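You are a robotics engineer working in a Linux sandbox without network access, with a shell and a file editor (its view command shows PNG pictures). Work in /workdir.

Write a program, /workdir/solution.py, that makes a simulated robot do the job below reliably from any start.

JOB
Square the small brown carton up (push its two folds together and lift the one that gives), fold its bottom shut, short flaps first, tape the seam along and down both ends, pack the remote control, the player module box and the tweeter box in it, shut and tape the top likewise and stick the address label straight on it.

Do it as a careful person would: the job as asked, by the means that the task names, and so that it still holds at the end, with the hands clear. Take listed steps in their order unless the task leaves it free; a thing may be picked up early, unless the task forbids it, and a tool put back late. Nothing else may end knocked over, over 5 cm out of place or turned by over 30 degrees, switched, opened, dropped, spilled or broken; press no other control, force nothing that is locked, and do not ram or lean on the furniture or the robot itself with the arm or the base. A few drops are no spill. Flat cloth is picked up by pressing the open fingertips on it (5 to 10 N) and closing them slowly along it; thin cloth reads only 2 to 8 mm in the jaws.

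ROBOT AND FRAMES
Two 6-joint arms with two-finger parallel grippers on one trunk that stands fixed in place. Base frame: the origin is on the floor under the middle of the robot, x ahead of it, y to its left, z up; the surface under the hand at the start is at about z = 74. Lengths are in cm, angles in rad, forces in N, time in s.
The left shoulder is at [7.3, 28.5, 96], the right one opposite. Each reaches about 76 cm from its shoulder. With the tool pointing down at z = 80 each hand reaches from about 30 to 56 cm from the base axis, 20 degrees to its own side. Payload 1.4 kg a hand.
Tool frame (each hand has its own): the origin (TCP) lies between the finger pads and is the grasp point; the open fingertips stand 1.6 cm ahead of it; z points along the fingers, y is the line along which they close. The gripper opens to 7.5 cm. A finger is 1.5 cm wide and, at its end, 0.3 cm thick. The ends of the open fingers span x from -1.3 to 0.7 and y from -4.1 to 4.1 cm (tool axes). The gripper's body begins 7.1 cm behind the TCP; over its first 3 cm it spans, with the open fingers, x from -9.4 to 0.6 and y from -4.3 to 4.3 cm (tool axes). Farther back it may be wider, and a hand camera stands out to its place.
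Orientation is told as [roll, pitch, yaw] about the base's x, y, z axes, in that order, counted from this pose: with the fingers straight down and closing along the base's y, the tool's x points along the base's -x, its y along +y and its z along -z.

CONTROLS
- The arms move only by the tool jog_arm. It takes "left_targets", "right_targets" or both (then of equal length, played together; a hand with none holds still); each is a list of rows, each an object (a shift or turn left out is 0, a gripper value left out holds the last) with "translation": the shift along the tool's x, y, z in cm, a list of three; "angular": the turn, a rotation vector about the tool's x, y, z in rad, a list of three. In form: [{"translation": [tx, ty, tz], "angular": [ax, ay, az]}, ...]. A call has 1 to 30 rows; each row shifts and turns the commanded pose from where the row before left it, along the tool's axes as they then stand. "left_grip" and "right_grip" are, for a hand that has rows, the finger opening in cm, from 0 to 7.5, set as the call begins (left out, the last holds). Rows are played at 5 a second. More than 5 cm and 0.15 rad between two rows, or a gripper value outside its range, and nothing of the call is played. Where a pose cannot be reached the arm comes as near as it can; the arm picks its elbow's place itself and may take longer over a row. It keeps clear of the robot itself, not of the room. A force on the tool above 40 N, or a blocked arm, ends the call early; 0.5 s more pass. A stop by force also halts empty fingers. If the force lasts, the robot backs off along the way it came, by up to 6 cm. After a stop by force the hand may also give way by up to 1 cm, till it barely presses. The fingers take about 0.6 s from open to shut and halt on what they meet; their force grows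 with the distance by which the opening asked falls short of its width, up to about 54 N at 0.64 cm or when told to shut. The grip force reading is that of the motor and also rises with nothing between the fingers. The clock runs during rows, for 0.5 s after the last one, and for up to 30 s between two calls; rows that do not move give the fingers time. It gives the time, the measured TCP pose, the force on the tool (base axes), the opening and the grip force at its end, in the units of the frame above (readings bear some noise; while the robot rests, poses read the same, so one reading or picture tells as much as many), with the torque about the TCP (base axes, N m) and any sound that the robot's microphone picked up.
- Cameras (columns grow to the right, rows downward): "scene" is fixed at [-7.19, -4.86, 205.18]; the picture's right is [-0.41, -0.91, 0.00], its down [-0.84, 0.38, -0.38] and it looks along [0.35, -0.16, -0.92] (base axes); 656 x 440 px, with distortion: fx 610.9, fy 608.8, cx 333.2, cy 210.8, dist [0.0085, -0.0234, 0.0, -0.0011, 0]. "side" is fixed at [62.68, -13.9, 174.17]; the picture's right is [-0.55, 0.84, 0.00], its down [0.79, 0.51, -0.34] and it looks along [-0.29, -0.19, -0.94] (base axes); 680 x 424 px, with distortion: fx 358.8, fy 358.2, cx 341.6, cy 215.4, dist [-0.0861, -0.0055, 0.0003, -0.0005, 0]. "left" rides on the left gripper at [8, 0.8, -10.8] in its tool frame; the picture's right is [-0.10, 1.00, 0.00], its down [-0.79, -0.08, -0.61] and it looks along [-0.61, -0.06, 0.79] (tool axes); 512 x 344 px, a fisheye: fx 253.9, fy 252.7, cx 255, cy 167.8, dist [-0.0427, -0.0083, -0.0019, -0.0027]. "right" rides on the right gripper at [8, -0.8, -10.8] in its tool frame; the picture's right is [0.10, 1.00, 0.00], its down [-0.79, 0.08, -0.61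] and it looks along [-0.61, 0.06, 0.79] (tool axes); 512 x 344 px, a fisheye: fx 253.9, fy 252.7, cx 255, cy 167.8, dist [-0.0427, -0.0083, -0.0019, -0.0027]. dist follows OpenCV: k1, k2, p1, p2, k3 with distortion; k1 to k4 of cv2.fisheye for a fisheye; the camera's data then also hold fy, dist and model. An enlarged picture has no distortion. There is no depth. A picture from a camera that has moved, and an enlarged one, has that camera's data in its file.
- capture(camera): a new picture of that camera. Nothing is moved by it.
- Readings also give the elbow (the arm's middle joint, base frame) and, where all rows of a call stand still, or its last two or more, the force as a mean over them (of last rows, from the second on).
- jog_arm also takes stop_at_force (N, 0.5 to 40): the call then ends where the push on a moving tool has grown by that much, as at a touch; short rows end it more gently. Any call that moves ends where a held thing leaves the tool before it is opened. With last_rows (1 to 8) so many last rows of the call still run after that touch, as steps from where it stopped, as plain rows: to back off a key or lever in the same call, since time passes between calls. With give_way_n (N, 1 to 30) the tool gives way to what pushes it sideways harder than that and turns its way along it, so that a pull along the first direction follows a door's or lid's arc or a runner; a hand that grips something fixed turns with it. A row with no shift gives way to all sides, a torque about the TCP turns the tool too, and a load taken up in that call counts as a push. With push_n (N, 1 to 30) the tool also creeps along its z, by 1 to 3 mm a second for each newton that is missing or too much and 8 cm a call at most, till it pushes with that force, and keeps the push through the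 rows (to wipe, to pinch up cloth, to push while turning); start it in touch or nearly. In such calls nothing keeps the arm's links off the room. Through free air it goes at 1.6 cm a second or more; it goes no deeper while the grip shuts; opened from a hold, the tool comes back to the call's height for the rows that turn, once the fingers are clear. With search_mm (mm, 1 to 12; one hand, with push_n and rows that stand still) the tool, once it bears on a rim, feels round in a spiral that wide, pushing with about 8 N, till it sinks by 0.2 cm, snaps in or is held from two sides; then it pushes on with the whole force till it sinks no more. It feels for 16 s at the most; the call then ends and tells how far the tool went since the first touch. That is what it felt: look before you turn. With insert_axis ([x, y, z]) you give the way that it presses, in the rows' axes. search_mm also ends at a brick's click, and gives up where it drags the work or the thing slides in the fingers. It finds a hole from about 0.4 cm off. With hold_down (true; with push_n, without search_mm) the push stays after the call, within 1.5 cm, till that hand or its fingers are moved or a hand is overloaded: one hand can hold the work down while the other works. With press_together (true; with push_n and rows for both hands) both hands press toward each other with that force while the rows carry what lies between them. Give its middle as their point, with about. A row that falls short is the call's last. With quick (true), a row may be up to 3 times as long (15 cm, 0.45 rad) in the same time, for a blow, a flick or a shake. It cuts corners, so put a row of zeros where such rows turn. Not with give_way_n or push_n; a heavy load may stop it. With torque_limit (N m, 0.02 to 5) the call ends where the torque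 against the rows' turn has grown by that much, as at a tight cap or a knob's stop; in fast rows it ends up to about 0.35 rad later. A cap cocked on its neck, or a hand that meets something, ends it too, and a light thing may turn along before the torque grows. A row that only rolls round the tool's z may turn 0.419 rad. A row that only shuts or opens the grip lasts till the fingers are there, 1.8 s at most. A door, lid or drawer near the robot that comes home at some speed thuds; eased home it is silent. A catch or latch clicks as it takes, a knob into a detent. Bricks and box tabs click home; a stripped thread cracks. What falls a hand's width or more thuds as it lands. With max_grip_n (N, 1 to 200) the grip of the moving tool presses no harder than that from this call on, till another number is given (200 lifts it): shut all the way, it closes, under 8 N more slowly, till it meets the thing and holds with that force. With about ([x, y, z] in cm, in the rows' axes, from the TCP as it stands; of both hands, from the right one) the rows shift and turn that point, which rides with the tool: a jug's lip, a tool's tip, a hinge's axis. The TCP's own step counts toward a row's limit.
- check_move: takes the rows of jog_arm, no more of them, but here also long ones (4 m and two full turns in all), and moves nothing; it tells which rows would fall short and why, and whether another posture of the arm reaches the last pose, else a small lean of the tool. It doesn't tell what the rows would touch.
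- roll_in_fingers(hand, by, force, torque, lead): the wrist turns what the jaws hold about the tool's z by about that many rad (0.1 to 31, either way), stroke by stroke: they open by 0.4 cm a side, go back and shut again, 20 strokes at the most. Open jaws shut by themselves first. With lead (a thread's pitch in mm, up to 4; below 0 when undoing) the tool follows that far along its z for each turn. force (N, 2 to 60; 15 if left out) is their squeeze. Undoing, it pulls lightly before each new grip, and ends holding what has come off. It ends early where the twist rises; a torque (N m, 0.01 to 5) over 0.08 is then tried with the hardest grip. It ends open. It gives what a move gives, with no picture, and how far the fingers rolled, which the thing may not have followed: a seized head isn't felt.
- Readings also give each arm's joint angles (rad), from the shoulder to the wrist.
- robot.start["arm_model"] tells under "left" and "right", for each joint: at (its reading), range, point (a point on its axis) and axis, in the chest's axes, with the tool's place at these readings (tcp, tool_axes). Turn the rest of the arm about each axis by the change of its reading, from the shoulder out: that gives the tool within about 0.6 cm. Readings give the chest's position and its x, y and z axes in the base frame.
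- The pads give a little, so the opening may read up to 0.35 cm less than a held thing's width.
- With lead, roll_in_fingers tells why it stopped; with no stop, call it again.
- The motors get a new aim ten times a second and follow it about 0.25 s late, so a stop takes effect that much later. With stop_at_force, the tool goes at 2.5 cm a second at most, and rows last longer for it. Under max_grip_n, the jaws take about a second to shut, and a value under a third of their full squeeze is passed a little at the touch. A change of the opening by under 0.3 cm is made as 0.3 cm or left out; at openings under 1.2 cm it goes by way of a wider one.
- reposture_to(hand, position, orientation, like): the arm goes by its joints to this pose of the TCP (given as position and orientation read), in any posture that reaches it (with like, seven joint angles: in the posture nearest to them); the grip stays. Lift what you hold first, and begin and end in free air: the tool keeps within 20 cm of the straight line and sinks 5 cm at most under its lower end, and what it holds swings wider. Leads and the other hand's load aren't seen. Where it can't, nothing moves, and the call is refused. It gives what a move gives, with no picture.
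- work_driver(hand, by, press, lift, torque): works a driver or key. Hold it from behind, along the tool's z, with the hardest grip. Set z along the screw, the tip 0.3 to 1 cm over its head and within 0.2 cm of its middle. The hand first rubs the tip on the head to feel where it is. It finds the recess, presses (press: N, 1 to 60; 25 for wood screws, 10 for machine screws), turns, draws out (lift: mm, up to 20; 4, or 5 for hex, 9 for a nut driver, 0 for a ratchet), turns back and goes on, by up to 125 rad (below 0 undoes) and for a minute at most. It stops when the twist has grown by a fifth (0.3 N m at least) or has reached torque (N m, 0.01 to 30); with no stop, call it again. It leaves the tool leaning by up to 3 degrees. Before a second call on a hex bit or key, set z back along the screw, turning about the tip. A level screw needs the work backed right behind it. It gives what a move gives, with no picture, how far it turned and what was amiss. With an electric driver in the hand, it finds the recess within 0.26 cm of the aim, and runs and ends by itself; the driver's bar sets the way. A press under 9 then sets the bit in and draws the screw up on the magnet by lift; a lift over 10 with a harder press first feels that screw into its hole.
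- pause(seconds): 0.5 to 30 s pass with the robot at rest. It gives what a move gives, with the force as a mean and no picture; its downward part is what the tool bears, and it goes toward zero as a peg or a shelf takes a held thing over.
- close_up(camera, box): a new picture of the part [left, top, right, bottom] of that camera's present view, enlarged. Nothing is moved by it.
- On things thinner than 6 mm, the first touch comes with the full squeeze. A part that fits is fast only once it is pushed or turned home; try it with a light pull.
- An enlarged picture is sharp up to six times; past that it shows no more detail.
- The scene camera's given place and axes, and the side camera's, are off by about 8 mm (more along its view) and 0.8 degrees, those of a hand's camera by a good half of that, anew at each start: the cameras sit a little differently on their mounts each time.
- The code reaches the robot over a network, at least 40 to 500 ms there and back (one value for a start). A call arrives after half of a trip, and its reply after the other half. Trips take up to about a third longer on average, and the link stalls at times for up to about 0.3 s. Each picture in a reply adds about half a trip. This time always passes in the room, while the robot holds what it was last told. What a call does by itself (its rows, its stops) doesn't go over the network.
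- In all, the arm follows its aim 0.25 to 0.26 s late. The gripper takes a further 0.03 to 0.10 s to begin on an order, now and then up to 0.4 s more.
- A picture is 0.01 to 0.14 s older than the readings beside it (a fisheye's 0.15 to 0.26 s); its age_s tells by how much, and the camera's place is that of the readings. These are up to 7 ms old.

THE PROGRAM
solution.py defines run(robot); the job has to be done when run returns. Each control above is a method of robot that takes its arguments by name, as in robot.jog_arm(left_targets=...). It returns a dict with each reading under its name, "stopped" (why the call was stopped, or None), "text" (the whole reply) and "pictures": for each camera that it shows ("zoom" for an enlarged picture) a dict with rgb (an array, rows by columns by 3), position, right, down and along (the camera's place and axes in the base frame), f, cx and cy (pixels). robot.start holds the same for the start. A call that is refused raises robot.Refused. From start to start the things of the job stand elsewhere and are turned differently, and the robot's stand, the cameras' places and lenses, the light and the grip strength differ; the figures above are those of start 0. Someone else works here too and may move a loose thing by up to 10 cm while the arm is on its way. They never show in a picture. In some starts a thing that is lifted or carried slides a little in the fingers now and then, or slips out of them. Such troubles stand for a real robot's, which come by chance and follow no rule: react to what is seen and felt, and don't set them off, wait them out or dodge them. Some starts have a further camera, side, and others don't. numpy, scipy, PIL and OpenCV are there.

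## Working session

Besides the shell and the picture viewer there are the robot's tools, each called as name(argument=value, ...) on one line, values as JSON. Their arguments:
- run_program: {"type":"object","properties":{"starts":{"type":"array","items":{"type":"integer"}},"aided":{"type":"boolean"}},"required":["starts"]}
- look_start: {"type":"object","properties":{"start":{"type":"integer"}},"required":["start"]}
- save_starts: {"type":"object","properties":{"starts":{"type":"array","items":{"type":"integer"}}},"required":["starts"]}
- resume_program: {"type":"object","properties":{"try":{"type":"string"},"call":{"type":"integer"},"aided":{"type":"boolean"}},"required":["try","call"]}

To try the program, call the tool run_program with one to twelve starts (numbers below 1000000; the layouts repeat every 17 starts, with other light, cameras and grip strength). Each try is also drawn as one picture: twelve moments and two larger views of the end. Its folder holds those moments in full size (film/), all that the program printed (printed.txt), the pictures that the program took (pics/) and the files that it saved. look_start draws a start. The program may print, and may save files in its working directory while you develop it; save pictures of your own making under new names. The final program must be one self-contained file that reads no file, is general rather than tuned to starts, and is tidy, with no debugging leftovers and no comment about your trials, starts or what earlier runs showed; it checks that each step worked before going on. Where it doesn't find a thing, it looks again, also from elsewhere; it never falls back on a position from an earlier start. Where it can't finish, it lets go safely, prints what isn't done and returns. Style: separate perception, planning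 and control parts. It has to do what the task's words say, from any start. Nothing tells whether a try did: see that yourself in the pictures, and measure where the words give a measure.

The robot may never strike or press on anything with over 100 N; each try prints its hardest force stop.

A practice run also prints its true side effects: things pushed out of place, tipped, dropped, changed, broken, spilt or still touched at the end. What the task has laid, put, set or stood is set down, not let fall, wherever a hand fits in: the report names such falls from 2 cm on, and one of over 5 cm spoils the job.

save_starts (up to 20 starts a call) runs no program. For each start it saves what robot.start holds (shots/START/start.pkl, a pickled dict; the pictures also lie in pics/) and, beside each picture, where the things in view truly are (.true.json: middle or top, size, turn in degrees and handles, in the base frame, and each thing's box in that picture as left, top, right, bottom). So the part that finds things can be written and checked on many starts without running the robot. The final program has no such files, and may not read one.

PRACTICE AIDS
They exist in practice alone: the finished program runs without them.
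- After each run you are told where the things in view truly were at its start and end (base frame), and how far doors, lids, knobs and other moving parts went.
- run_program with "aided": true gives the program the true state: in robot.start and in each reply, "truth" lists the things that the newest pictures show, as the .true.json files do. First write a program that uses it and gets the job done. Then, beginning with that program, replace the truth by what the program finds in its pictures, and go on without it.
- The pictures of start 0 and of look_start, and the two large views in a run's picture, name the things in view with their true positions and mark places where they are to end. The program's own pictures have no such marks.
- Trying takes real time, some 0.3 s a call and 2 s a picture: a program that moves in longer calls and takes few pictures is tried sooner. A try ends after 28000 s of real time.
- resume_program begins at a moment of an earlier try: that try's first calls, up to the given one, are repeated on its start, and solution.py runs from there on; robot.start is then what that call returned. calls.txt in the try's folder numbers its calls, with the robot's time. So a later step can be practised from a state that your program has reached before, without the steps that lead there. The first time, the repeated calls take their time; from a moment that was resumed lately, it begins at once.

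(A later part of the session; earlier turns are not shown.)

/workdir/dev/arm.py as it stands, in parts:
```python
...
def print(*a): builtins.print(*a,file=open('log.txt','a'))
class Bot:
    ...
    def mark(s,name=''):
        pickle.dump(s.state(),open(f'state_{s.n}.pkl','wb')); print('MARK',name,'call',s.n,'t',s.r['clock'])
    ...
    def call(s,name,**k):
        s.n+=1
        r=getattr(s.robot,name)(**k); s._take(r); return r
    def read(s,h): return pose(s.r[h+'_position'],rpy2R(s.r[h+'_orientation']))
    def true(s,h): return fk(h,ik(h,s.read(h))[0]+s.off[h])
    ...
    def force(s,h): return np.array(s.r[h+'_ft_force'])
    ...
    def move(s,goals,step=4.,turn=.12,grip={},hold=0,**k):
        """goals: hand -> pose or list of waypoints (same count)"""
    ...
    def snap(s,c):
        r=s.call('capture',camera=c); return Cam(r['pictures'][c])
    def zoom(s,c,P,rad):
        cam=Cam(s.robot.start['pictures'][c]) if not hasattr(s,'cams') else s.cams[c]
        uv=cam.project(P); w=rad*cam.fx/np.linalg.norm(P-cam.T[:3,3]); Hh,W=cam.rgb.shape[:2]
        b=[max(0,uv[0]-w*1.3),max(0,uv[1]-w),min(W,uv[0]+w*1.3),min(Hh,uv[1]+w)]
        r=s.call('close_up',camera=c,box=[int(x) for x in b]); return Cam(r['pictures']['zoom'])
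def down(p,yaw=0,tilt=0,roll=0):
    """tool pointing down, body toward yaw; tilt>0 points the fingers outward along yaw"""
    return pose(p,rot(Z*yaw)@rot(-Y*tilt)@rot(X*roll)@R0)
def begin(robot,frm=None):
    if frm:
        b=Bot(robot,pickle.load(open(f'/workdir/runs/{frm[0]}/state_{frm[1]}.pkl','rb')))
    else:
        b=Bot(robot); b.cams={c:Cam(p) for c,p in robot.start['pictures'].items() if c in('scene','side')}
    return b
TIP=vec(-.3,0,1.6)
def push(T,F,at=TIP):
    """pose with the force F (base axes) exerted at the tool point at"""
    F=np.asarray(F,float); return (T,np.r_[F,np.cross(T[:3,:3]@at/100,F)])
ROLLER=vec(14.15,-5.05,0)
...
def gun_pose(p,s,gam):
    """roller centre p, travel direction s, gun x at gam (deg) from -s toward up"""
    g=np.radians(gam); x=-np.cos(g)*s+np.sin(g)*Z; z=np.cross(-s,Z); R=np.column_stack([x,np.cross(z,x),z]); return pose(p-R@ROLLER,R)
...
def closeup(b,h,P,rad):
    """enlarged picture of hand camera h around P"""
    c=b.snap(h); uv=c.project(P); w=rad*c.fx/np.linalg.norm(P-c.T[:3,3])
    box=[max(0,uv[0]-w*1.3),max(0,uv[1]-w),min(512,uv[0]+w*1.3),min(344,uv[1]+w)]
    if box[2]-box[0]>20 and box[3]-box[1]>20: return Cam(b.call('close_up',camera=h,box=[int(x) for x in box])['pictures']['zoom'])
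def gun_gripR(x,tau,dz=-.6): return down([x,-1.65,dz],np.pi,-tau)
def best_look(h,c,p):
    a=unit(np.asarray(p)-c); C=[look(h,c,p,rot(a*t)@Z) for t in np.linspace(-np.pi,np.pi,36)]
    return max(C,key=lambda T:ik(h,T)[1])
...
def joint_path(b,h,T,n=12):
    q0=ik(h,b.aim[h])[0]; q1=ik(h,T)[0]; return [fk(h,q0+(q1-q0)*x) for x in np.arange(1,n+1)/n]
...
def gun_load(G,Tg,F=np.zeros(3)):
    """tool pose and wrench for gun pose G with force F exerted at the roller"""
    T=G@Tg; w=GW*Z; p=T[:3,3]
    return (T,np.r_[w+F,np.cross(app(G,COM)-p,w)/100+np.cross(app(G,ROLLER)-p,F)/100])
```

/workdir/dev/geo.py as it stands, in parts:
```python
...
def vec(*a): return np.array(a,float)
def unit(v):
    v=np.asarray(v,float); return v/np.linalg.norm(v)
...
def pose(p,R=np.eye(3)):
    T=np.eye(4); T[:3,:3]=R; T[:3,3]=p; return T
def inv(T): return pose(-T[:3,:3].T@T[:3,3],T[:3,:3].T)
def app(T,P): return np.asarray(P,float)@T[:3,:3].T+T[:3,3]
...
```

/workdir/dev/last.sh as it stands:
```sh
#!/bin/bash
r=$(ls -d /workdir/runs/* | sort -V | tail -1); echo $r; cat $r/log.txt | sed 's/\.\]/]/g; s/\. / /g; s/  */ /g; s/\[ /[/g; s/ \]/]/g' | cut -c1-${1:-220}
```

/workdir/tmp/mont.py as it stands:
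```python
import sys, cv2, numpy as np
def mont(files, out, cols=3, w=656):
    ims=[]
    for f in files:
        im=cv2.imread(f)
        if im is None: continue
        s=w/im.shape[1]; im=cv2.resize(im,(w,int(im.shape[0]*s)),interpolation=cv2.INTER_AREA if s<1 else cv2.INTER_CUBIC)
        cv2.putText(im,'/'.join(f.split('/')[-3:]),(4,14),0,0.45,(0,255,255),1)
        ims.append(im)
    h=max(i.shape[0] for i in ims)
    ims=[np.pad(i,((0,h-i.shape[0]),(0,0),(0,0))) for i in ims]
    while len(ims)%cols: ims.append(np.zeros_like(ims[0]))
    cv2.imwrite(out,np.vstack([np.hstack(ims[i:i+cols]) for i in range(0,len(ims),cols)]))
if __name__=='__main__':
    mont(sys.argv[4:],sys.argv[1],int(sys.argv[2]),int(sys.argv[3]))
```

View /workdir/tmp/a.png

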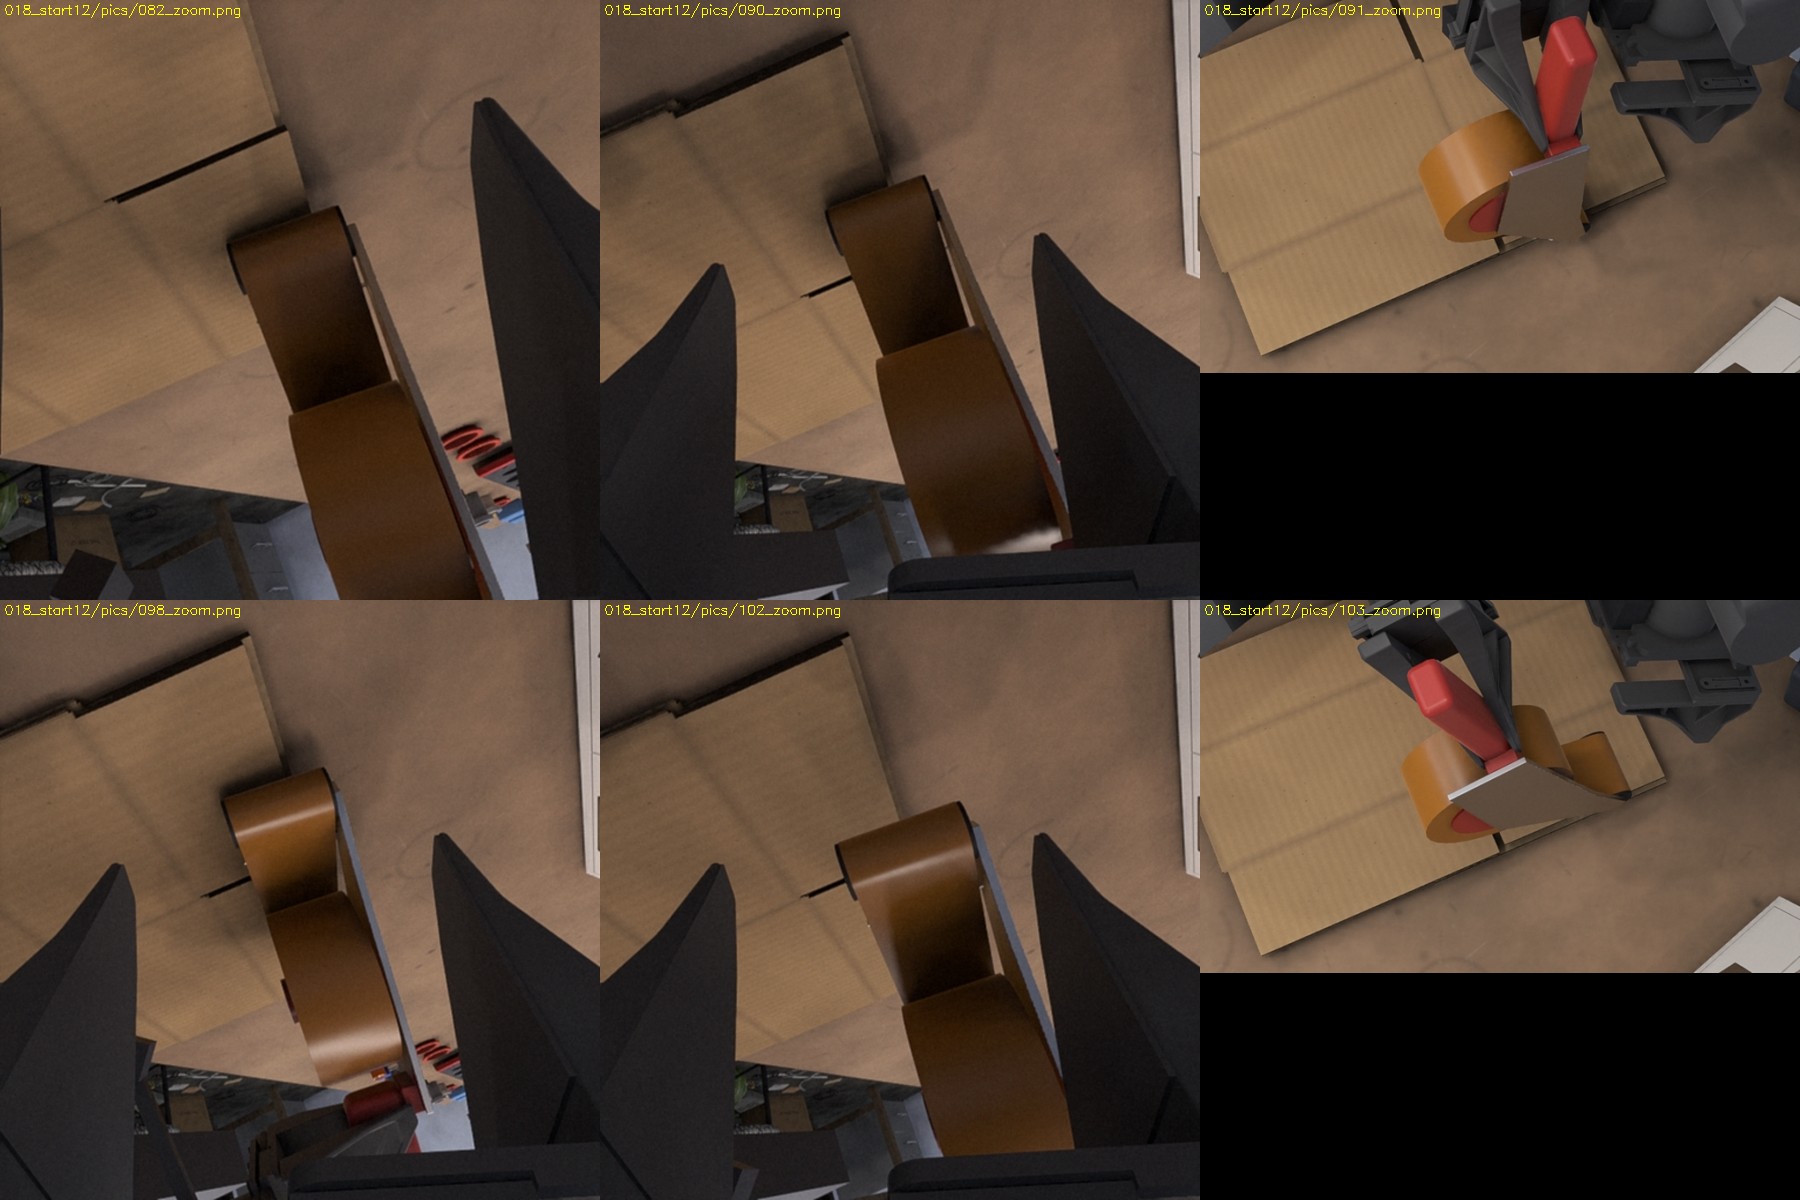

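```bash
cd /workdir; cat > solution.py <<'E'
import sys; sys.path.insert(0,'/workdir/dev'); sys.dont_write_bytecode=True
from arm import *
FROM=('017_start12',54)
def run(robot):
    b=begin(robot,FROM); F=b.F; u,v=F[:3,0],F[:3,1]
    Tg=gun_gripR(-3.6,.085)
    def gun(t):
        g=b.truth['red tape gun']
        print(b.n,t,'F',b.force('right').round(),'in tool',app(inv(b.true('right')),g['centre']).round(1),'roller',app(inv(F),app(b.true('right')@inv(Tg),ROLLER)).round(1),g.get('tilt'),g.get('yaw'),b.truth['C back wall']['centre'],[k for k in b.fresh if 'tape' in k and 'gun' not in k],b.r.get('sound',''))
    W=lambda uu,z,g,f=np.zeros(3): gun_load(gun_pose(app(F,[uu,7.5,z]),-u,g),Tg,f)
    b.move({'right':W(14,5,-80),'left':joint_path(b,'left',best_look('left',app(F,[-24,10,20]),app(F,[2,9,6])))}); b.snap('side'); gun('over')
    b.move({'right':W(14,2.3,-80,-3*Z)},step=.5); gun('3N')
    b.move({'right':W(14,2.3,-80,-10*Z)},step=.5); gun('10N'); closeup(b,'left',app(F,[14,7,4]),9)
    b.snap('side')
    for uu in (12,9,5):
        b.move({'right':W(uu,2.3,-80,-10*Z)},step=.7); gun(uu)
    b.mark('laid')
    for uu,z in ((4,4),(2,6),(-3,8)):
        b.move({'right':W(uu,z,-60)},step=.7); gun('up')
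    b.zoom('side',app(F,[8,7,4]),14); b.zoom('scene',app(F,[8,7,4]),14)
E
python3 dev/dry.py 12 | grep UNR | head
```

```text
(no output)
```

resume_program(try="017_start12", call=54, aided=true)

```text
start 12: the program ran to its end; ended at 133 s after 15 calls; force stops 0; side effects: pk gun is still touched; picture: runs/019_start12/film.png
truly, at the start (base frame, cm): remote control middle [46.0, 34.4, 74.9], turned -169.0 degrees; small brown carton inside top [45.6, 2.7, 81.3], turned -110.0 degrees; player module box middle [35.8, 23.0, 75.4], turned 163.0 degrees; tweeter box middle [35.4, 35.7, 75.8], turned 145.0 degrees; address label middle [55.7, 22.3, 81.5], turned -79.0 degrees; small brown carton back bottom flap middle [37.0, -9.1, 75.1], turned to 0.0 degrees (shut 90.0, open 0.0); small brown carton right bottom flap middle [36.4, -12.1, 74.4], turned to -0.0 degrees (shut 90.0, open 0.0); small brown carton front bottom flap middle [41.7, 4.1, 74.2], turned to 0.0 degrees (shut 90.0, open 0.0); small brown carton left bottom flap middle [43.1, 6.8, 74.8], turned to 0.0 degrees (shut 90.0, open 0.0); small brown carton back wall middle [44.9, -11.9, 75.1], turned to 178.0 degrees (shut 90.0, open 0.0); small brown carton left wall middle [50.6, 4.1, 74.8], turned to 2.0 degrees (shut 90.0, open 0.0); label feeder middle [58.9, 22.9, 77.7], turned -79.0 degrees; small brown carton back top flap middle [52.8, -14.7, 75.1], turned to 0.0 degrees (shut 90.0, open 0.0); small brown carton front top flap middle [57.5, -1.5, 74.2], turned to 0.0 degrees (shut 90.0, open 0.0); small brown carton left top flap middle [58.2, 1.4, 74.8], turned to 0.0 degrees (shut 90.0, open 0.0); red tape gun middle [39.8, -39.8, 76.9], turned 7.0 degrees
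truly, at the end (base frame, cm): small brown carton middle [39.5, -0.5, 74.2], turned -108.0 degrees; remote control middle [46.0, 34.4, 74.9], turned -169.0 degrees; small brown carton inside top [35.5, 0.8, 81.3], turned -108.0 degrees; player module box middle [35.8, 23.0, 75.4], turned 163.0 degrees; tweeter box middle [35.4, 35.7, 75.8], turned 145.0 degrees; address label middle [55.7, 22.3, 81.5], turned -79.0 degrees; red tape gun middle [46.8, -2.5, 95.3], turned -110.0 degrees; small brown carton left top flap middle [48.1, -0.2, 74.8], turned to 0.0 degrees (shut 90.0, open 0.0); small brown carton left wall middle [40.5, 2.3, 74.8], turned to 2.0 degrees (shut 90.0, open 0.0); small brown carton front top flap middle [47.5, -3.2, 74.2], turned to 0.0 degrees (shut 90.0, open 0.0); label feeder middle [58.9, 22.9, 77.7], turned -79.0 degrees; small brown carton left bottom flap middle [32.9, 4.9, 74.8], turned to 0.0 degrees (shut 90.0, open 0.0); small brown carton front bottom flap middle [31.6, 2.1, 74.2], turned to 0.1 degrees (shut 90.0, open 0.0); small brown carton back top flap middle [43.0, -16.4, 75.0], turned to 0.5 degrees (shut 90.0, open 0.0); small brown carton back wall middle [35.1, -13.8, 75.1], turned to 178.0 degrees (shut 90.0, open 0.0); small brown carton back bottom flap middle [27.1, -11.1, 75.0], turned to 0.5 degrees (shut 90.0, open 0.0)
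truly, parts that move: small brown carton back bottom flap turns from 90 (shut) to 0 (open) degrees: 0 at the start, 0 to 0.5 on the way, 0.5 at the end; small brown carton right bottom flap turns from 90 (shut) to 0 (open) degrees: -0 at the start, -0 to -0 on the way, -0 at the end; small brown carton front bottom flap turns from 90 (shut) to 0 (open) degrees: 0 at the start, 0 to 0.1 on the way, 0.1 at the end; small brown carton left bottom flap turns from 90 (shut) to 0 (open) degrees: 0 at the start, 0 to 0 on the way, 0 at the end; small brown carton back wall turns from 90 (shut) to 0 (open) degrees: 178 at the start, 178 to 178 on the way, 178 at the end; small brown carton left wall turns from 90 (shut) to 0 (open) degrees: 2 at the start, 2 to 2 on the way, 2 at the end; small brown carton back top flap turns from 90 (shut) to 0 (open) degrees: 0 at the start, 0 to 0.6 on the way, 0.5 at the end; small brown carton front top flap turns from 90 (shut) to 0 (open) degrees: 0 at the start, 0 to 0 on the way, 0 at the end
```

```bash
cd /workdir; cat > dev/zooms.sh <<'E'
#!/bin/bash
r=$(ls -d /workdir/runs/* | sort -V | tail -1); python3 /workdir/tmp/mont.py /workdir/tmp/a.png ${1:-3} ${2:-500} $(ls $r/pics/*zoom.png)
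E
chmod +x dev/zooms.sh; dev/last.sh 400; dev/zooms.sh 3 560
```

```text
/workdir/runs/019_start12
56 over F [-2 -2 -3] in tool [3.6 -2.3 -0.7] roller [13.8 7.5 5] 90 -108.0 [35.1, -13.8, 75.1] [] 
57 3N F [-0 1 3] in tool [3.5 -2.3 -0.6] roller [14.4 7.3 2] 89 -112.0 [35.1, -13.8, 74.9] [] 
58 10N F [2 1 3] in tool [3.5 -2.4 -0.7] roller [14.3 7.3 1.9] 89 -113.0 [35.1, -13.8, 74.9] [] 
62 12 F [-3 -4 8] in tool [3.5 -2.5 -0.6] roller [13.8 7.4 1.9] 89 -114.0 [35.1, -13.8, 74.9] [] 
63 9 F [-2 -3 7] in tool [3.6 -2.6 -0.5] roller [11.7 7.4 2] 89 -114.0 [35.1, -13.8, 74.9] [] 
64 5 F [0 -2 8] in tool [3.6 -2.6 -0.5] roller [7.1 7.4 2.2] 89 -113.0 [35.1, -13.8, 75.1] [] 
MARK laid call 64 t 124.5
65 up F [-4 -4 -3] in tool [3.9 -2.1 -0.3] roller [3.7 7.7 4.1] 90 -109.0 [35.1, -13.8, 75.1] [] 
66 up F [-7 -10 -4] in tool [4 -2.1 -0.4] roller [2.1 7.7 6.2] 90 -110.0 [35.1, -13.8, 75.1] [] 
67 up F [-2 -3 -3] in tool [4 -2.1 -0.4] roller [1.6 7.7 6.6] 90 -110.0 [35.1, -13.8, 75.1] [] 
```

View /workdir/tmp/a.png

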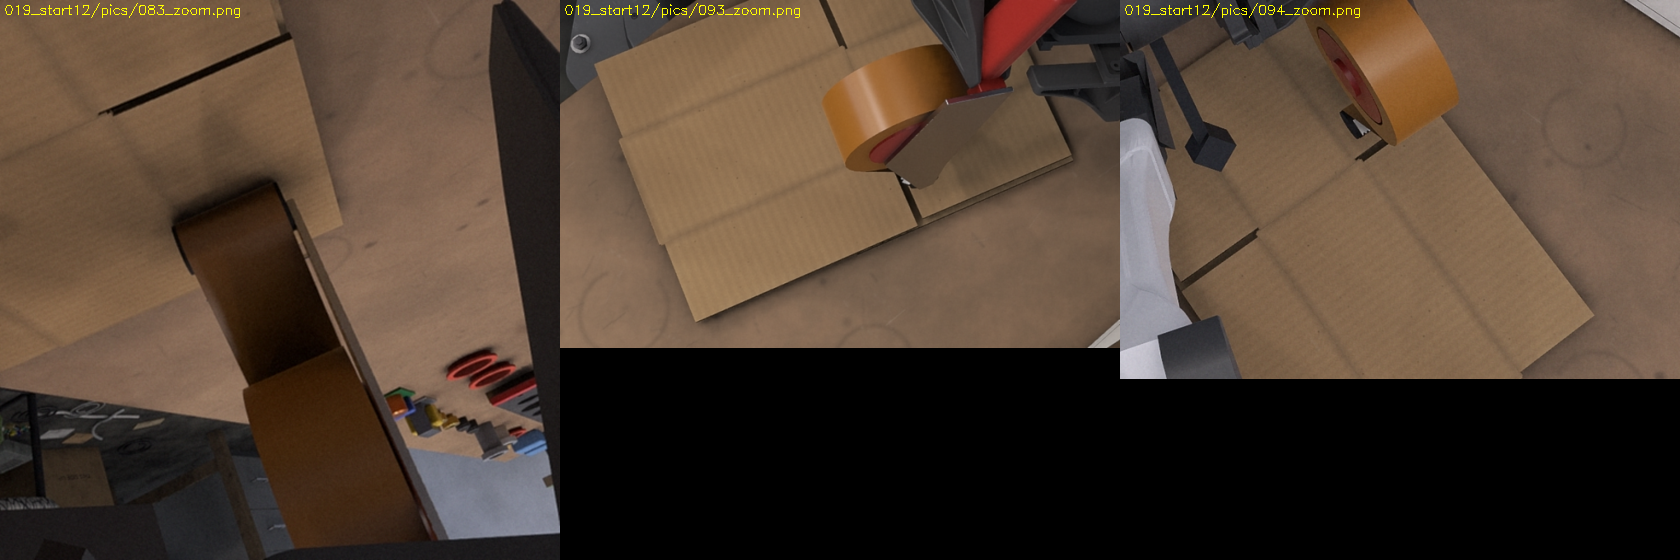

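```bash
cd /workdir
cat > solution.py <<'E'
import sys; sys.path.insert(0,'/workdir/dev'); sys.dont_write_bytecode=True
from arm import *
FROM=('013_start12',61)
def frame(b):
    t=b.truth['C right wall']; ax=np.array(t['axis']); v=-unit([ax[0],ax[1],0]); u=np.cross(v,Z)
    return pose(vec(*t['pivot'][:2],74)-10*u,np.column_stack([u,v,Z]))
SIDE=vec(-.3,.75,0)
def run(robot):
    b=begin(robot,FROM)
    F=frame(b); u,v=F[:3,0],F[:3,1]; yaw=np.arctan2(v[1],v[0])
    def tip(uu,zz,lean,at=TIP,vv=0):
        R=down([0,0,0],yaw,.0,lean)[:3,:3]; p=app(F,[uu,vv,zz])
        return pose(p-R@at,R)
    def corner(th,lean,f):
        t=np.radians(th); return push(tip(10+14*np.cos(t)+.2,.3+14*np.sin(t),lean,SIDE),f[0]*u+f[1]*Z,SIDE)
    def show(t): b.show(t,['right']); print('   ',app(inv(F),app(b.true('right'),SIDE)).round(1),app(inv(F),b.truth['C right wall']['pivot']).round(1))
    b.snap('side')
    b.move({'right':corner(90,-.3,(-3,-3))},step=1); show(90)
    b.move({'right':corner(100,-.6,(-2,-6))},step=1); show(100)
    b.move({'left':[push(tip(-14,2,-.6),0*u),push(tip(-24,22,-.3),0*u)]}); show('left away')
    for top in (125,145,165):
        b.move({'right':[corner(th,-.6,(-1,-4)) for th in range(105 if top==125 else 80,top+1,10)]},step=1.5); show(top)
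        b.move({'right':[corner(th,-.6,(0,-1)) for th in range(top,55,-10)]},step=1.5); show('back')
        b.mark()
        if b.truth['C left wall']['now']>85: break
    b.move({'right':push(tip(20,20,0),0*u)}); b.snap('side'); show('free')
    b.call('pause',seconds=20); show('later'); b.mark()
E
python3 dev/dry.py 12 | grep -E 'UNR|FLEX' | head
```

```text
63 UNREACHABLE right [37.65 -6.67 88.51] [0.68 1.33 0.24 2.08 0.33 1.04] -0.55
64 UNREACHABLE left [46.54 24.97 97.53] [-0.03  0.92  0.53  1.77  0.29  0.25] -0.23
65 UNREACHABLE right [37.65 -6.67 88.51] [0.68 1.33 0.24 2.08 0.33 1.04] -0.55
66 UNREACHABLE right [39.16 -1.28 86.19] [0.74 1.39 0.24 2.04 0.3  1.1 ] -0.52
67 UNREACHABLE right [ 35.39 -14.7   87.41] [0.57 0.85 1.2  1.57 0.38 0.94] -0.04
68 UNREACHABLE right [39.89  1.32 83.72] [0.77 1.44 0.24 2.   0.29 1.12] -0.71Traceback (most recent call last):
  File "/workdir/dev/dry.py", line 28, in <module>
    g['run'](Fake(int(sys.argv[1]),f and f'/workdir/runs/{f[0]}/state_{f[1]}.pkl'))
    ~~~~~~~~^^^^^^^^^^^^^^^^^^^^^^^^^^^^^^^^^^^^^^^^^^^^^^^^^^^^^^^^^^^^^^^^^^^^^^^
  File "/workdir/solution.py", line 23, in run
    b.move({'right':[corner(th,-.6,(0,-1)) for th in range(top,55,-10)]},step=1.5); show('back')
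    ~~~~~~^^^^^^^^^^^^^^^^^^^^^^^^^^^^^^^^^^^^^^^^^^^^^^^^^^^^^^^^^^^^^^^^^^^^^^^^
  File "/workdir/dev/arm.py", line 87, in move
    return s.play(paths,grip,**k)
           ~~~~~~^^^^^^^^^^^^^^^^
  File "/workdir/dev/arm.py", line 63, in play
    r=s.call('jog_arm',**a)
  File "/workdir/dev/arm.py", line 23, in call
    r=getattr(s.robot,name)(**k); s._take(r); return r
  File "/workdir/dev/dry.py", line 17, in jog_arm
    assert np.linalg.norm(r['translation'])<=5 and np.linalg.norm(r['angular'])<=.15,r
           ^^^^^^^^^^^^^^^^^^^^^^^^^^^^^^^^^^^^^^^^^^^^^^^^^^^^^^^^^^^^^^^^^^^^^^^^^
AssertionError: {'translation': [-2.658276074984478, 5.1442901171553075, -3.366925739283616], 'angular': [0.002465049459207423, -0.001427342748333556, 0.0013779028260384068]}
```

```bash
cd /workdir; cat > solution.py <<'E'
import sys; sys.path.insert(0,'/workdir/dev'); sys.dont_write_bytecode=True
from arm import *
FROM=('013_start12',61)
def frame(b):
    t=b.truth['C right wall']; ax=np.array(t['axis']); v=-unit([ax[0],ax[1],0]); u=np.cross(v,Z)
    return pose(vec(*t['pivot'][:2],74)-10*u,np.column_stack([u,v,Z]))
def run(robot):
    b=begin(robot,FROM)
    F=frame(b); u,v=F[:3,0],F[:3,1]; yaw=np.arctan2(v[1],v[0])
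    def tip(uu,zz,lean,tilt=0,vv=0):
        R=down([0,0,0],yaw,tilt,lean)[:3,:3]; p=app(F,[uu,vv,zz])
        return pose(p-R@TIP,R)
    def wall(th,lean,f):
        t=np.radians(th); return push(tip(10+12.3*np.cos(t)+.3*np.sin(t),.3+12.3*np.sin(t)-.3*np.cos(t),lean,.2),f[0]*u+f[1]*Z)
    def show(t): b.show(t,['right']); print('   ',app(inv(F),app(b.true('right'),TIP)).round(1),app(inv(F),b.truth['C right wall']['pivot']).round(1))
    b.snap('side')
    b.move({'right':wall(88,.4,(-3,-1)),'left':push(tip(-10.4,.5,-1.0),4*u-2*Z)},step=1); show(90)
    b.move({'right':wall(102,.6,(-3,-3))},step=1); show(100)
    b.move({'right':wall(115,.6,(-2,-5))},step=1); show(115)
    b.move({'left':[push(tip(-14,4,-1.),0*u),push(tip(-24,18,-.8,.3),0*u)]}); show('left away')
    for top in (125,145,165):
        b.move({'right':[wall(th,.6,(-1,-4)) for th in range(115,top+1,10)]},step=1.5); show(top); b.mark()
        b.move({'right':[wall(th,.6,(0,-1)) for th in range(top,75,-10)]},step=1.5); show('back')
        break
    b.move({'right':push(tip(22,16,.4),0*u)}); b.snap('side'); show('free')
    b.call('pause',seconds=20); show('later'); b.mark()
E
python3 dev/dry.py 12 | grep -E 'UNR|FLEX' | head
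```

```text
(no output)
```

resume_program(try="013_start12", call=61, aided=true)

```text
start 12: the program ran to its end; ended at 146 s after 10 calls; force stops 0; side effects: none; picture: runs/020_start12/film.png
truly, at the start (base frame, cm): remote control middle [46.0, 34.4, 74.9], turned -169.0 degrees; small brown carton inside top [45.6, 2.7, 81.3], turned -110.0 degrees; player module box middle [35.8, 23.0, 75.4], turned 163.0 degrees; tweeter box middle [35.4, 35.7, 75.8], turned 145.0 degrees; address label middle [55.7, 22.3, 81.5], turned -79.0 degrees; small brown carton back bottom flap middle [37.0, -9.1, 75.1], turned to 0.0 degrees (shut 90.0, open 0.0); small brown carton right bottom flap middle [36.4, -12.1, 74.4], turned to -0.0 degrees (shut 90.0, open 0.0); small brown carton front bottom flap middle [41.7, 4.1, 74.2], turned to 0.0 degrees (shut 90.0, open 0.0); small brown carton left bottom flap middle [43.1, 6.8, 74.8], turned to 0.0 degrees (shut 90.0, open 0.0); small brown carton back wall middle [44.9, -11.9, 75.1], turned to 178.0 degrees (shut 90.0, open 0.0); small brown carton left wall middle [50.6, 4.1, 74.8], turned to 2.0 degrees (shut 90.0, open 0.0); label feeder middle [58.9, 22.9, 77.7], turned -79.0 degrees; small brown carton back top flap middle [52.8, -14.7, 75.1], turned to 0.0 degrees (shut 90.0, open 0.0); small brown carton front top flap middle [57.5, -1.5, 74.2], turned to 0.0 degrees (shut 90.0, open 0.0); small brown carton left top flap middle [58.2, 1.4, 74.8], turned to 0.0 degrees (shut 90.0, open 0.0); red tape gun middle [39.8, -39.8, 76.9], turned 7.0 degrees
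truly, at the end (base frame, cm): small brown carton middle [36.6, 13.6, 75.8], turned -98.0 degrees; remote control middle [46.0, 34.4, 74.9], turned -169.0 degrees; player module box middle [35.8, 23.5, 75.4], turned 167.0 degrees; tweeter box middle [35.4, 35.7, 75.8], turned 145.0 degrees; address label middle [57.7, 27.9, 81.5], turned -133.0 degrees; small brown carton left top flap middle [45.2, 17.8, 83.0], turned to 0.0 degrees (shut 90.0, open 0.0); small brown carton left wall middle [37.3, 18.9, 83.0], turned to 58.2 degrees (shut 90.0, open 0.0); small brown carton left bottom flap middle [29.4, 20.0, 83.0], turned to 0.0 degrees (shut 90.0, open 0.0); label feeder middle [59.0, 23.4, 77.7], turned -81.0 degrees; small brown carton front top flap middle [44.9, 12.5, 75.8], turned to 0.2 degrees (shut 90.0, open 0.0); small brown carton right wall middle [34.6, -0.9, 79.5], turned to 58.2 degrees (shut 90.0, open 0.0); small brown carton right top flap middle [42.5, -2.0, 79.5], turned to -0.0 degrees (shut 90.0, open 0.0); small brown carton back top flap middle [43.6, 3.3, 86.7], turned to 0.1 degrees (shut 90.0, open 0.0); small brown carton right bottom flap middle [26.7, 0.2, 79.5], turned to -0.1 degrees (shut 90.0, open 0.0); small brown carton back wall middle [35.3, 4.4, 86.7], turned to 121.8 degrees (shut 90.0, open 0.0); red tape gun middle [39.8, -39.8, 76.9], turned 7.0 degrees
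truly, parts that move: small brown carton back bottom flap turns from 90 (shut) to 0 (open) degrees: 0 at the start, 0 to 0.5 on the way, 0.5 at the end; small brown carton right bottom flap turns from 90 (shut) to 0 (open) degrees: -0 at the start, -0.1 to -0 on the way, -0.1 at the end; small brown carton front bottom flap turns from 90 (shut) to 0 (open) degrees: 0 at the start, 0 to 0.6 on the way, 0.6 at the end; small brown carton left bottom flap turns from 90 (shut) to 0 (open) degrees: 0 at the start, 0 to 0 on the way, 0 at the end; small brown carton back wall turns from 90 (shut) to 0 (open) degrees: 178 at the start, 59.2 to 178 on the way, 121.8 at the end; small brown carton left wall turns from 90 (shut) to 0 (open) degrees: 2 at the start, 2 to 120.8 on the way, 58.2 at the end; small brown carton back top flap turns from 90 (shut) to 0 (open) degrees: 0 at the start, 0 to 0.1 on the way, 0.1 at the end; small brown carton front top flap turns from 90 (shut) to 0 (open) degrees: 0 at the start, 0 to 0.2 on the way, 0.2 at the end
```

```bash
cd /workdir; dev/last.sh 400
```

```text
/workdir/runs/020_start12
63 90 r p[36.8 -8.9 87.9] e[0.2 0.5 -0.1] a0.8 F[3 1 1] g0.0 Lw=99 Rw=99
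 [10.1 0.1 12.5] [10.8 -0.3 0.5]
64 100 r p[36.9 -6.8 87] e[-0.4 0.1 -0.6] a1.3 F[3 0 2] g0.0 Lw=110 Rw=110
 [7.8 -0.5 11.8] [10.8 -2.2 1.2]
65 115 r p[36.9 -5.5 84.9] e[-1.1 -1.2 -1.9] a4.4 F[-5 -6 2] g0.0 Lw=121 Rw=121
 [6.6 -0.8 9.6] [10.8 -5.6 1.4]
66 left away r p[36.9 -5.5 84.9] e[-1.1 -1.2 -1.9] a4.3 F[-2 -2 1] g0.0 Lw=70 Rw=70
 [6.6 -0.8 9.6] [1.1 -5.8 0.4]
67 125 r p[37.5 -3.5 84.1] e[-1.1 -1.1 -1.7] a3.9 F[-2 -1 0] g0.0 Lw=70 Rw=70
 [4.6 -0.8 8.8] [-0.8 -5.9 0.3]
MARK call 67 t 119.6
68 back r p[36.2 -10.5 87.1] e[-0.1 -0.1 -0.7] a1.1 F[3 1 -1] g0.0 Lw=58 Rw=58
 [11.6 -0.1 11.8] [-1 -5.5 0.3]
70 free r p[33.8 -20.3 90.9] e[-0 0 -0.5] a0.5 F[-3 1 -2] g0.0 Lw=58 Rw=58
 [22 -0.1 15.5] [-1 -5.5 0.3]
71 later r p[33.8 -20.3 90.9] e[-0 0.1 -0.5] a0.5 F[0 0 -0] g0.0 Lw=58 Rw=58
 [22 -0.1 15.5] [-1 -5.5 0.3]
MARK call 71 t 145.5
```

```bash
cd /workdir; ls runs/020_start12/film; python3 tmp/mont.py tmp/a.png 3 520 $(ls runs/020_start12/film/* | head -6); cat runs/020_start12/printed.txt | tail -3
```

```text
00_96s.png
01_102s.png
02_102s.png
03_108s.png
04_110s.png
05_110s.png
06_118s.png
07_118s.png
08_124s.png
09_145s.png
10_145s.png
11_146s.png
```

View /workdir/tmp/a.png

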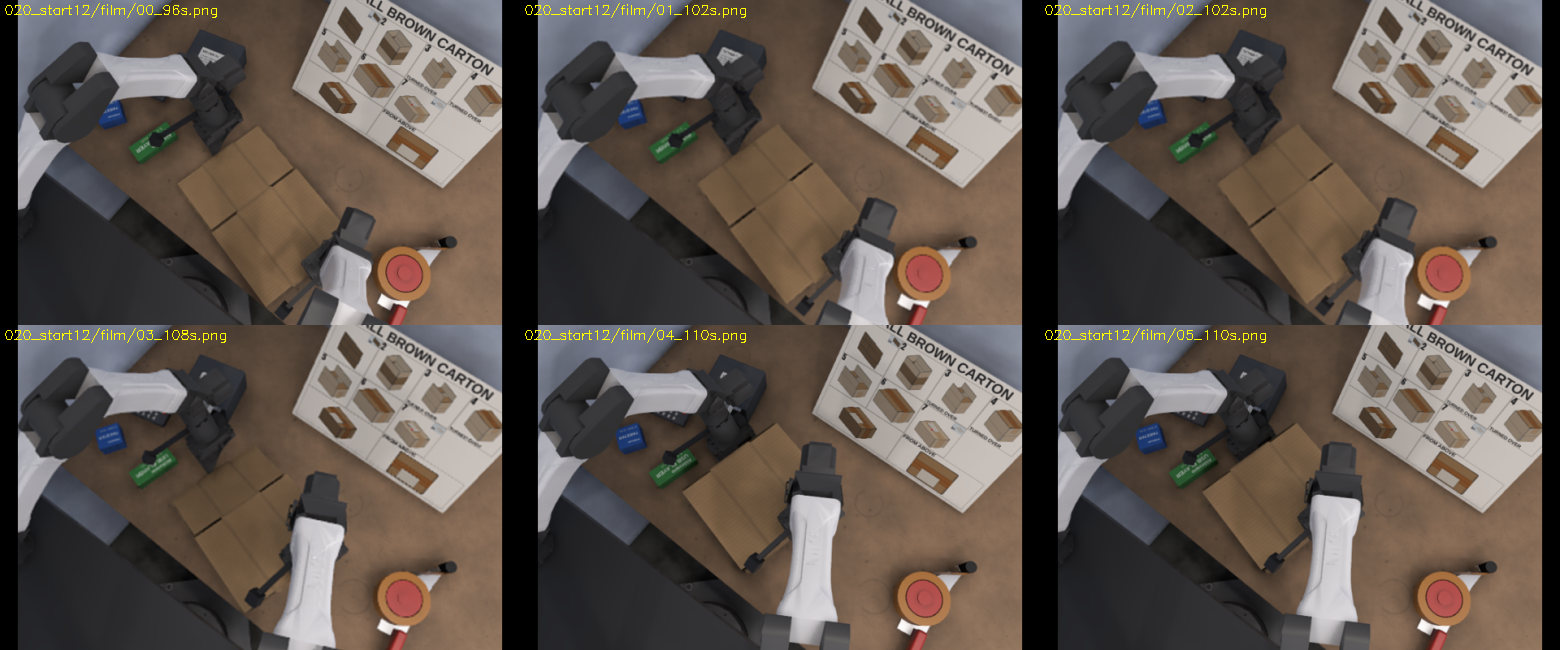

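```bash
cd /workdir
cat > solution.py <<'E'
import sys; sys.path.insert(0,'/workdir/dev'); sys.dont_write_bytecode=True
from arm import *
FROM=('013_start12',61)
def frame(b):
    t=b.truth['C right wall']; ax=np.array(t['axis']); v=-unit([ax[0],ax[1],0]); u=np.cross(v,Z)
    return pose(vec(*t['pivot'][:2],74)-10*u,np.column_stack([u,v,Z]))
def run(robot):
    b=begin(robot,FROM)
    F=frame(b); u,v=F[:3,0],F[:3,1]; yaw=np.arctan2(v[1],v[0])
    def tip(uu,zz,lean,tilt=0,vv=0):
        R=down([0,0,0],yaw,tilt,lean)[:3,:3]; p=app(F,[uu,vv,zz])
        return pose(p-R@TIP,R)
    def wall(th,f=(-1,-1)):
        t=np.radians(th); return push(tip(10+12.3*np.cos(t)+.5*np.sin(t),.3+12.3*np.sin(t)-.3*np.cos(t),.3,.1),f[0]*u+f[1]*Z)
    ang=lambda t: print(b.n,t,b.r['clock'],b.truth['C left wall']['now'])
    b.snap('side')
    for wait in (0,30,0,0,30):
        b.move({'right':[wall(a) for a in (70,80,88)] if b.truth['C left wall']['now']<70 else wall(88)},step=1.5); ang('bent')
        if wait: b.call('pause',seconds=wait); ang('held')
        b.move({'right':[wall(a,(0,0)) for a in (75,60,45,30)]},step=1.5); ang('free')
        b.move({'right':[wall(a) for a in (45,60)]},step=1.5)
E
python3 dev/dry.py 12 | grep -E 'UNR|FLEX' | head
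```

```text
(no output)
```

resume_program(try="013_start12", call=61, aided=true)

```text
start 12: the program ran to its end; ended at 210 s after 18 calls; force stops 0; side effects: pk carton right is still touched; pk carton left is still touched; picture: runs/021_start12/film.png
truly, at the start (base frame, cm): remote control middle [46.0, 34.4, 74.9], turned -169.0 degrees; small brown carton inside top [45.6, 2.7, 81.3], turned -110.0 degrees; player module box middle [35.8, 23.0, 75.4], turned 163.0 degrees; tweeter box middle [35.4, 35.7, 75.8], turned 145.0 degrees; address label middle [55.7, 22.3, 81.5], turned -79.0 degrees; small brown carton back bottom flap middle [37.0, -9.1, 75.1], turned to 0.0 degrees (shut 90.0, open 0.0); small brown carton right bottom flap middle [36.4, -12.1, 74.4], turned to -0.0 degrees (shut 90.0, open 0.0); small brown carton front bottom flap middle [41.7, 4.1, 74.2], turned to 0.0 degrees (shut 90.0, open 0.0); small brown carton left bottom flap middle [43.1, 6.8, 74.8], turned to 0.0 degrees (shut 90.0, open 0.0); small brown carton back wall middle [44.9, -11.9, 75.1], turned to 178.0 degrees (shut 90.0, open 0.0); small brown carton left wall middle [50.6, 4.1, 74.8], turned to 2.0 degrees (shut 90.0, open 0.0); label feeder middle [58.9, 22.9, 77.7], turned -79.0 degrees; small brown carton back top flap middle [52.8, -14.7, 75.1], turned to 0.0 degrees (shut 90.0, open 0.0); small brown carton front top flap middle [57.5, -1.5, 74.2], turned to 0.0 degrees (shut 90.0, open 0.0); small brown carton left top flap middle [58.2, 1.4, 74.8], turned to 0.0 degrees (shut 90.0, open 0.0); red tape gun middle [39.8, -39.8, 76.9], turned 7.0 degrees
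truly, at the end (base frame, cm): small brown carton middle [39.8, 0.3, 74.7], turned -106.0 degrees; remote control middle [46.0, 34.4, 74.9], turned -169.0 degrees; player module box middle [35.8, 23.0, 75.4], turned 163.0 degrees; tweeter box middle [35.4, 35.7, 75.8], turned 145.0 degrees; address label middle [55.7, 22.3, 81.5], turned -79.0 degrees; small brown carton right wall middle [36.2, -12.2, 81.5], turned to 64.0 degrees (shut 90.0, open 0.0); small brown carton left wall middle [41.7, 7.3, 81.1], turned to 64.0 degrees (shut 90.0, open 0.0); small brown carton right bottom flap middle [28.5, -10.0, 81.4], turned to -0.1 degrees (shut 90.0, open 0.0); small brown carton left bottom flap middle [34.0, 9.5, 80.9], turned to 0.0 degrees (shut 90.0, open 0.0); small brown carton right top flap middle [43.8, -14.4, 81.7], turned to -0.0 degrees (shut 90.0, open 0.0); small brown carton left top flap middle [49.4, 5.2, 81.2], turned to 0.0 degrees (shut 90.0, open 0.0); small brown carton back wall middle [38.0, -5.2, 87.9], turned to 116.0 degrees (shut 90.0, open 0.0); small brown carton back bottom flap middle [30.0, -2.9, 87.7], turned to 0.5 degrees (shut 90.0, open 0.0); small brown carton front bottom flap middle [31.7, 2.6, 74.6], turned to 0.2 degrees (shut 90.0, open 0.0); small brown carton back top flap middle [46.1, -7.4, 88.0], turned to 0.0 degrees (shut 90.0, open 0.0); small brown carton front top flap middle [47.9, -2.0, 74.9], turned to 0.1 degrees (shut 90.0, open 0.0)
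truly, parts that move: small brown carton back bottom flap turns from 90 (shut) to 0 (open) degrees: 0 at the start, 0 to 0.5 on the way, 0.5 at the end; small brown carton right bottom flap turns from 90 (shut) to 0 (open) degrees: -0 at the start, -0.1 to -0 on the way, -0.1 at the end; small brown carton front bottom flap turns from 90 (shut) to 0 (open) degrees: 0 at the start, 0 to 0.2 on the way, 0.2 at the end; small brown carton left bottom flap turns from 90 (shut) to 0 (open) degrees: 0 at the start, 0 to 0 on the way, 0 at the end; small brown carton back wall turns from 90 (shut) to 0 (open) degrees: 178 at the start, 91.5 to 178 on the way, 116 at the end; small brown carton left wall turns from 90 (shut) to 0 (open) degrees: 2 at the start, 2 to 88.5 on the way, 64 at the end; small brown carton back top flap turns from 90 (shut) to 0 (open) degrees: 0 at the start, 0 to 0 on the way, 0 at the end; small brown carton front top flap turns from 90 (shut) to 0 (open) degrees: 0 at the start, 0 to 0.1 on the way, 0.1 at the end
```

```bash
cd /workdir; dev/last.sh 400
```

```text
/workdir/runs/021_start12
63 bent 112.5 88.5
64 free 115.8 43.2
66 bent 120.1 86.9
67 held 151.0 86.9
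68 free 154.3 45.2
70 bent 158.6 86.4
71 free 161.9 45.0
73 bent 166.2 86.9
74 free 169.5 45.5
76 bent 173.8 86.3
77 held 204.7 86.3
78 free 208.1 45.6
```

```bash
cd /workdir
cat >> dev/arm.py <<'E'
def lying_frame(b):
    t=b.truth['C right wall']; ax=np.array(t['axis']); v=-unit([ax[0],ax[1],0]); u=np.cross(v,Z)
    return pose(vec(*t['pivot'][:2],74)-10*u,np.column_stack([u,v,Z]))
def place(F,p,R,at=TIP):
    """tool pose with tool point at on p, both p and R given in frame F"""
    return F@pose(np.asarray(p,float)-R@at,R)
def ori(yaw,tilt=0,lean=0): return down([0,0,0],np.radians(yaw),tilt,lean)[:3,:3]
E
cat > solution.py <<'E'
import sys; sys.path.insert(0,'/workdir/dev'); sys.dont_write_bytecode=True
from arm import *
FROM=('013_start12',65)
EDGE=vec(-4.1,0,-1.4)
def run(robot):
    b=begin(robot,FROM)
    b.snap('side'); F=lying_frame(b); u,v=F[:3,0],F[:3,1]
    def corner(th,tilt,f,out=0,du=0):
        t=np.radians(th); return push(place(F,[10+14*np.cos(t)+.2+out+du,0,.3+14*np.sin(t)+out*.3],ori(180,tilt),EDGE),f[0]*u+f[1]*Z,EDGE)
    def show(t): b.show(t,['right']); print('   ',app(inv(F),app(b.true('right'),EDGE)).round(1),app(inv(F),b.truth['C right wall']['pivot']).round(1))
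    b.move({'right':[place(F,[24,0,17],ori(90)),place(F,[24,0,17],ori(180,.4)),corner(43,.45,(0,0),2)],'left':push(place(F,[-10.4,0,.4],ori(90,0,-.6)),2*u-Z)},grip={'right':3}); show('ready')
    b.move({'right':[corner(55,.45,(-1,0)),corner(70,.35,(-2,-1)),corner(85,.15,(-2,-3)),corner(97,0,(-2,-6))]},step=1.5); show(97); b.snap('side')
    b.move({'left':[push(place(F,[-13,0,2],ori(90,0,-.6)),0*u),push(place(F,[-20,-4,10],ori(90,0,-.5)),0*u),push(place(F,[-26,-10,20],ori(90,.4,-.3)),0*u)]}); show('left away')
    b.move({'right':[corner(110,0,(-1,-5)),corner(120,0,(-1,-5)),corner(132,0,(0,-5))]},step=1.5); show(132); b.snap('side'); b.mark()
    for z in (5,3,1.2):
        b.move({'right':push(place(F,[4,0,z],ori(180,0)),-5*Z)},step=1); show(z)
    b.snap('side'); b.mark()
    b.move({'right':[push(place(F,p,ori(180,.1)),0*Z) for p in ([5,0,4],[8,0,8],[12,0,10],[18,0,11],[24,0,12])]},step=1); show('free')
    b.snap('side'); b.mark()
E
python3 dev/dry.py 12 | grep -E 'UNR|FLEX' | head
```

```text
Traceback (most recent call last):
  File "/workdir/dev/dry.py", line 28, in <module>
    g['run'](Fake(int(sys.argv[1]),f and f'/workdir/runs/{f[0]}/state_{f[1]}.pkl'))
             ~~~~^^^^^^^^^^^^^^^^^^^^^^^^^^^^^^^^^^^^^^^^^^^^^^^^^^^^^^^^^^^^^^^^^
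  File "/workdir/dev/dry.py", line 8, in __init__
    if frm: s.start.update(pickle.load(open(frm,'rb'))['r'])
                                       ~~~~^^^^^^^^^^
FileNotFoundError: [Errno 2] No such file or directory: '/workdir/runs/013_start12/state_65.pkl'
```

```bash
cd /workdir; python3 - <<'E'
s=open('solution.py').read()
s=s.replace("('013_start12',65)","('013_start12',61)")
s=s.replace("    b.move({'right':[place(F,[24,0,17],ori(90))","    b.move({'right':[push(place(F,p,ori(90)),0*u) for p in ([15,0,11.5],[19,0,9],[23,0,8])]},step=1.5); F=lying_frame(b); show('rest'); b.mark()\n    b.move({'right':[place(F,[24,0,17],ori(90))")
open('solution.py','w').write(s)
E
python3 dev/dry.py 12 | grep -E 'UNR|FLEX' | head
```

```text
(no output)
```

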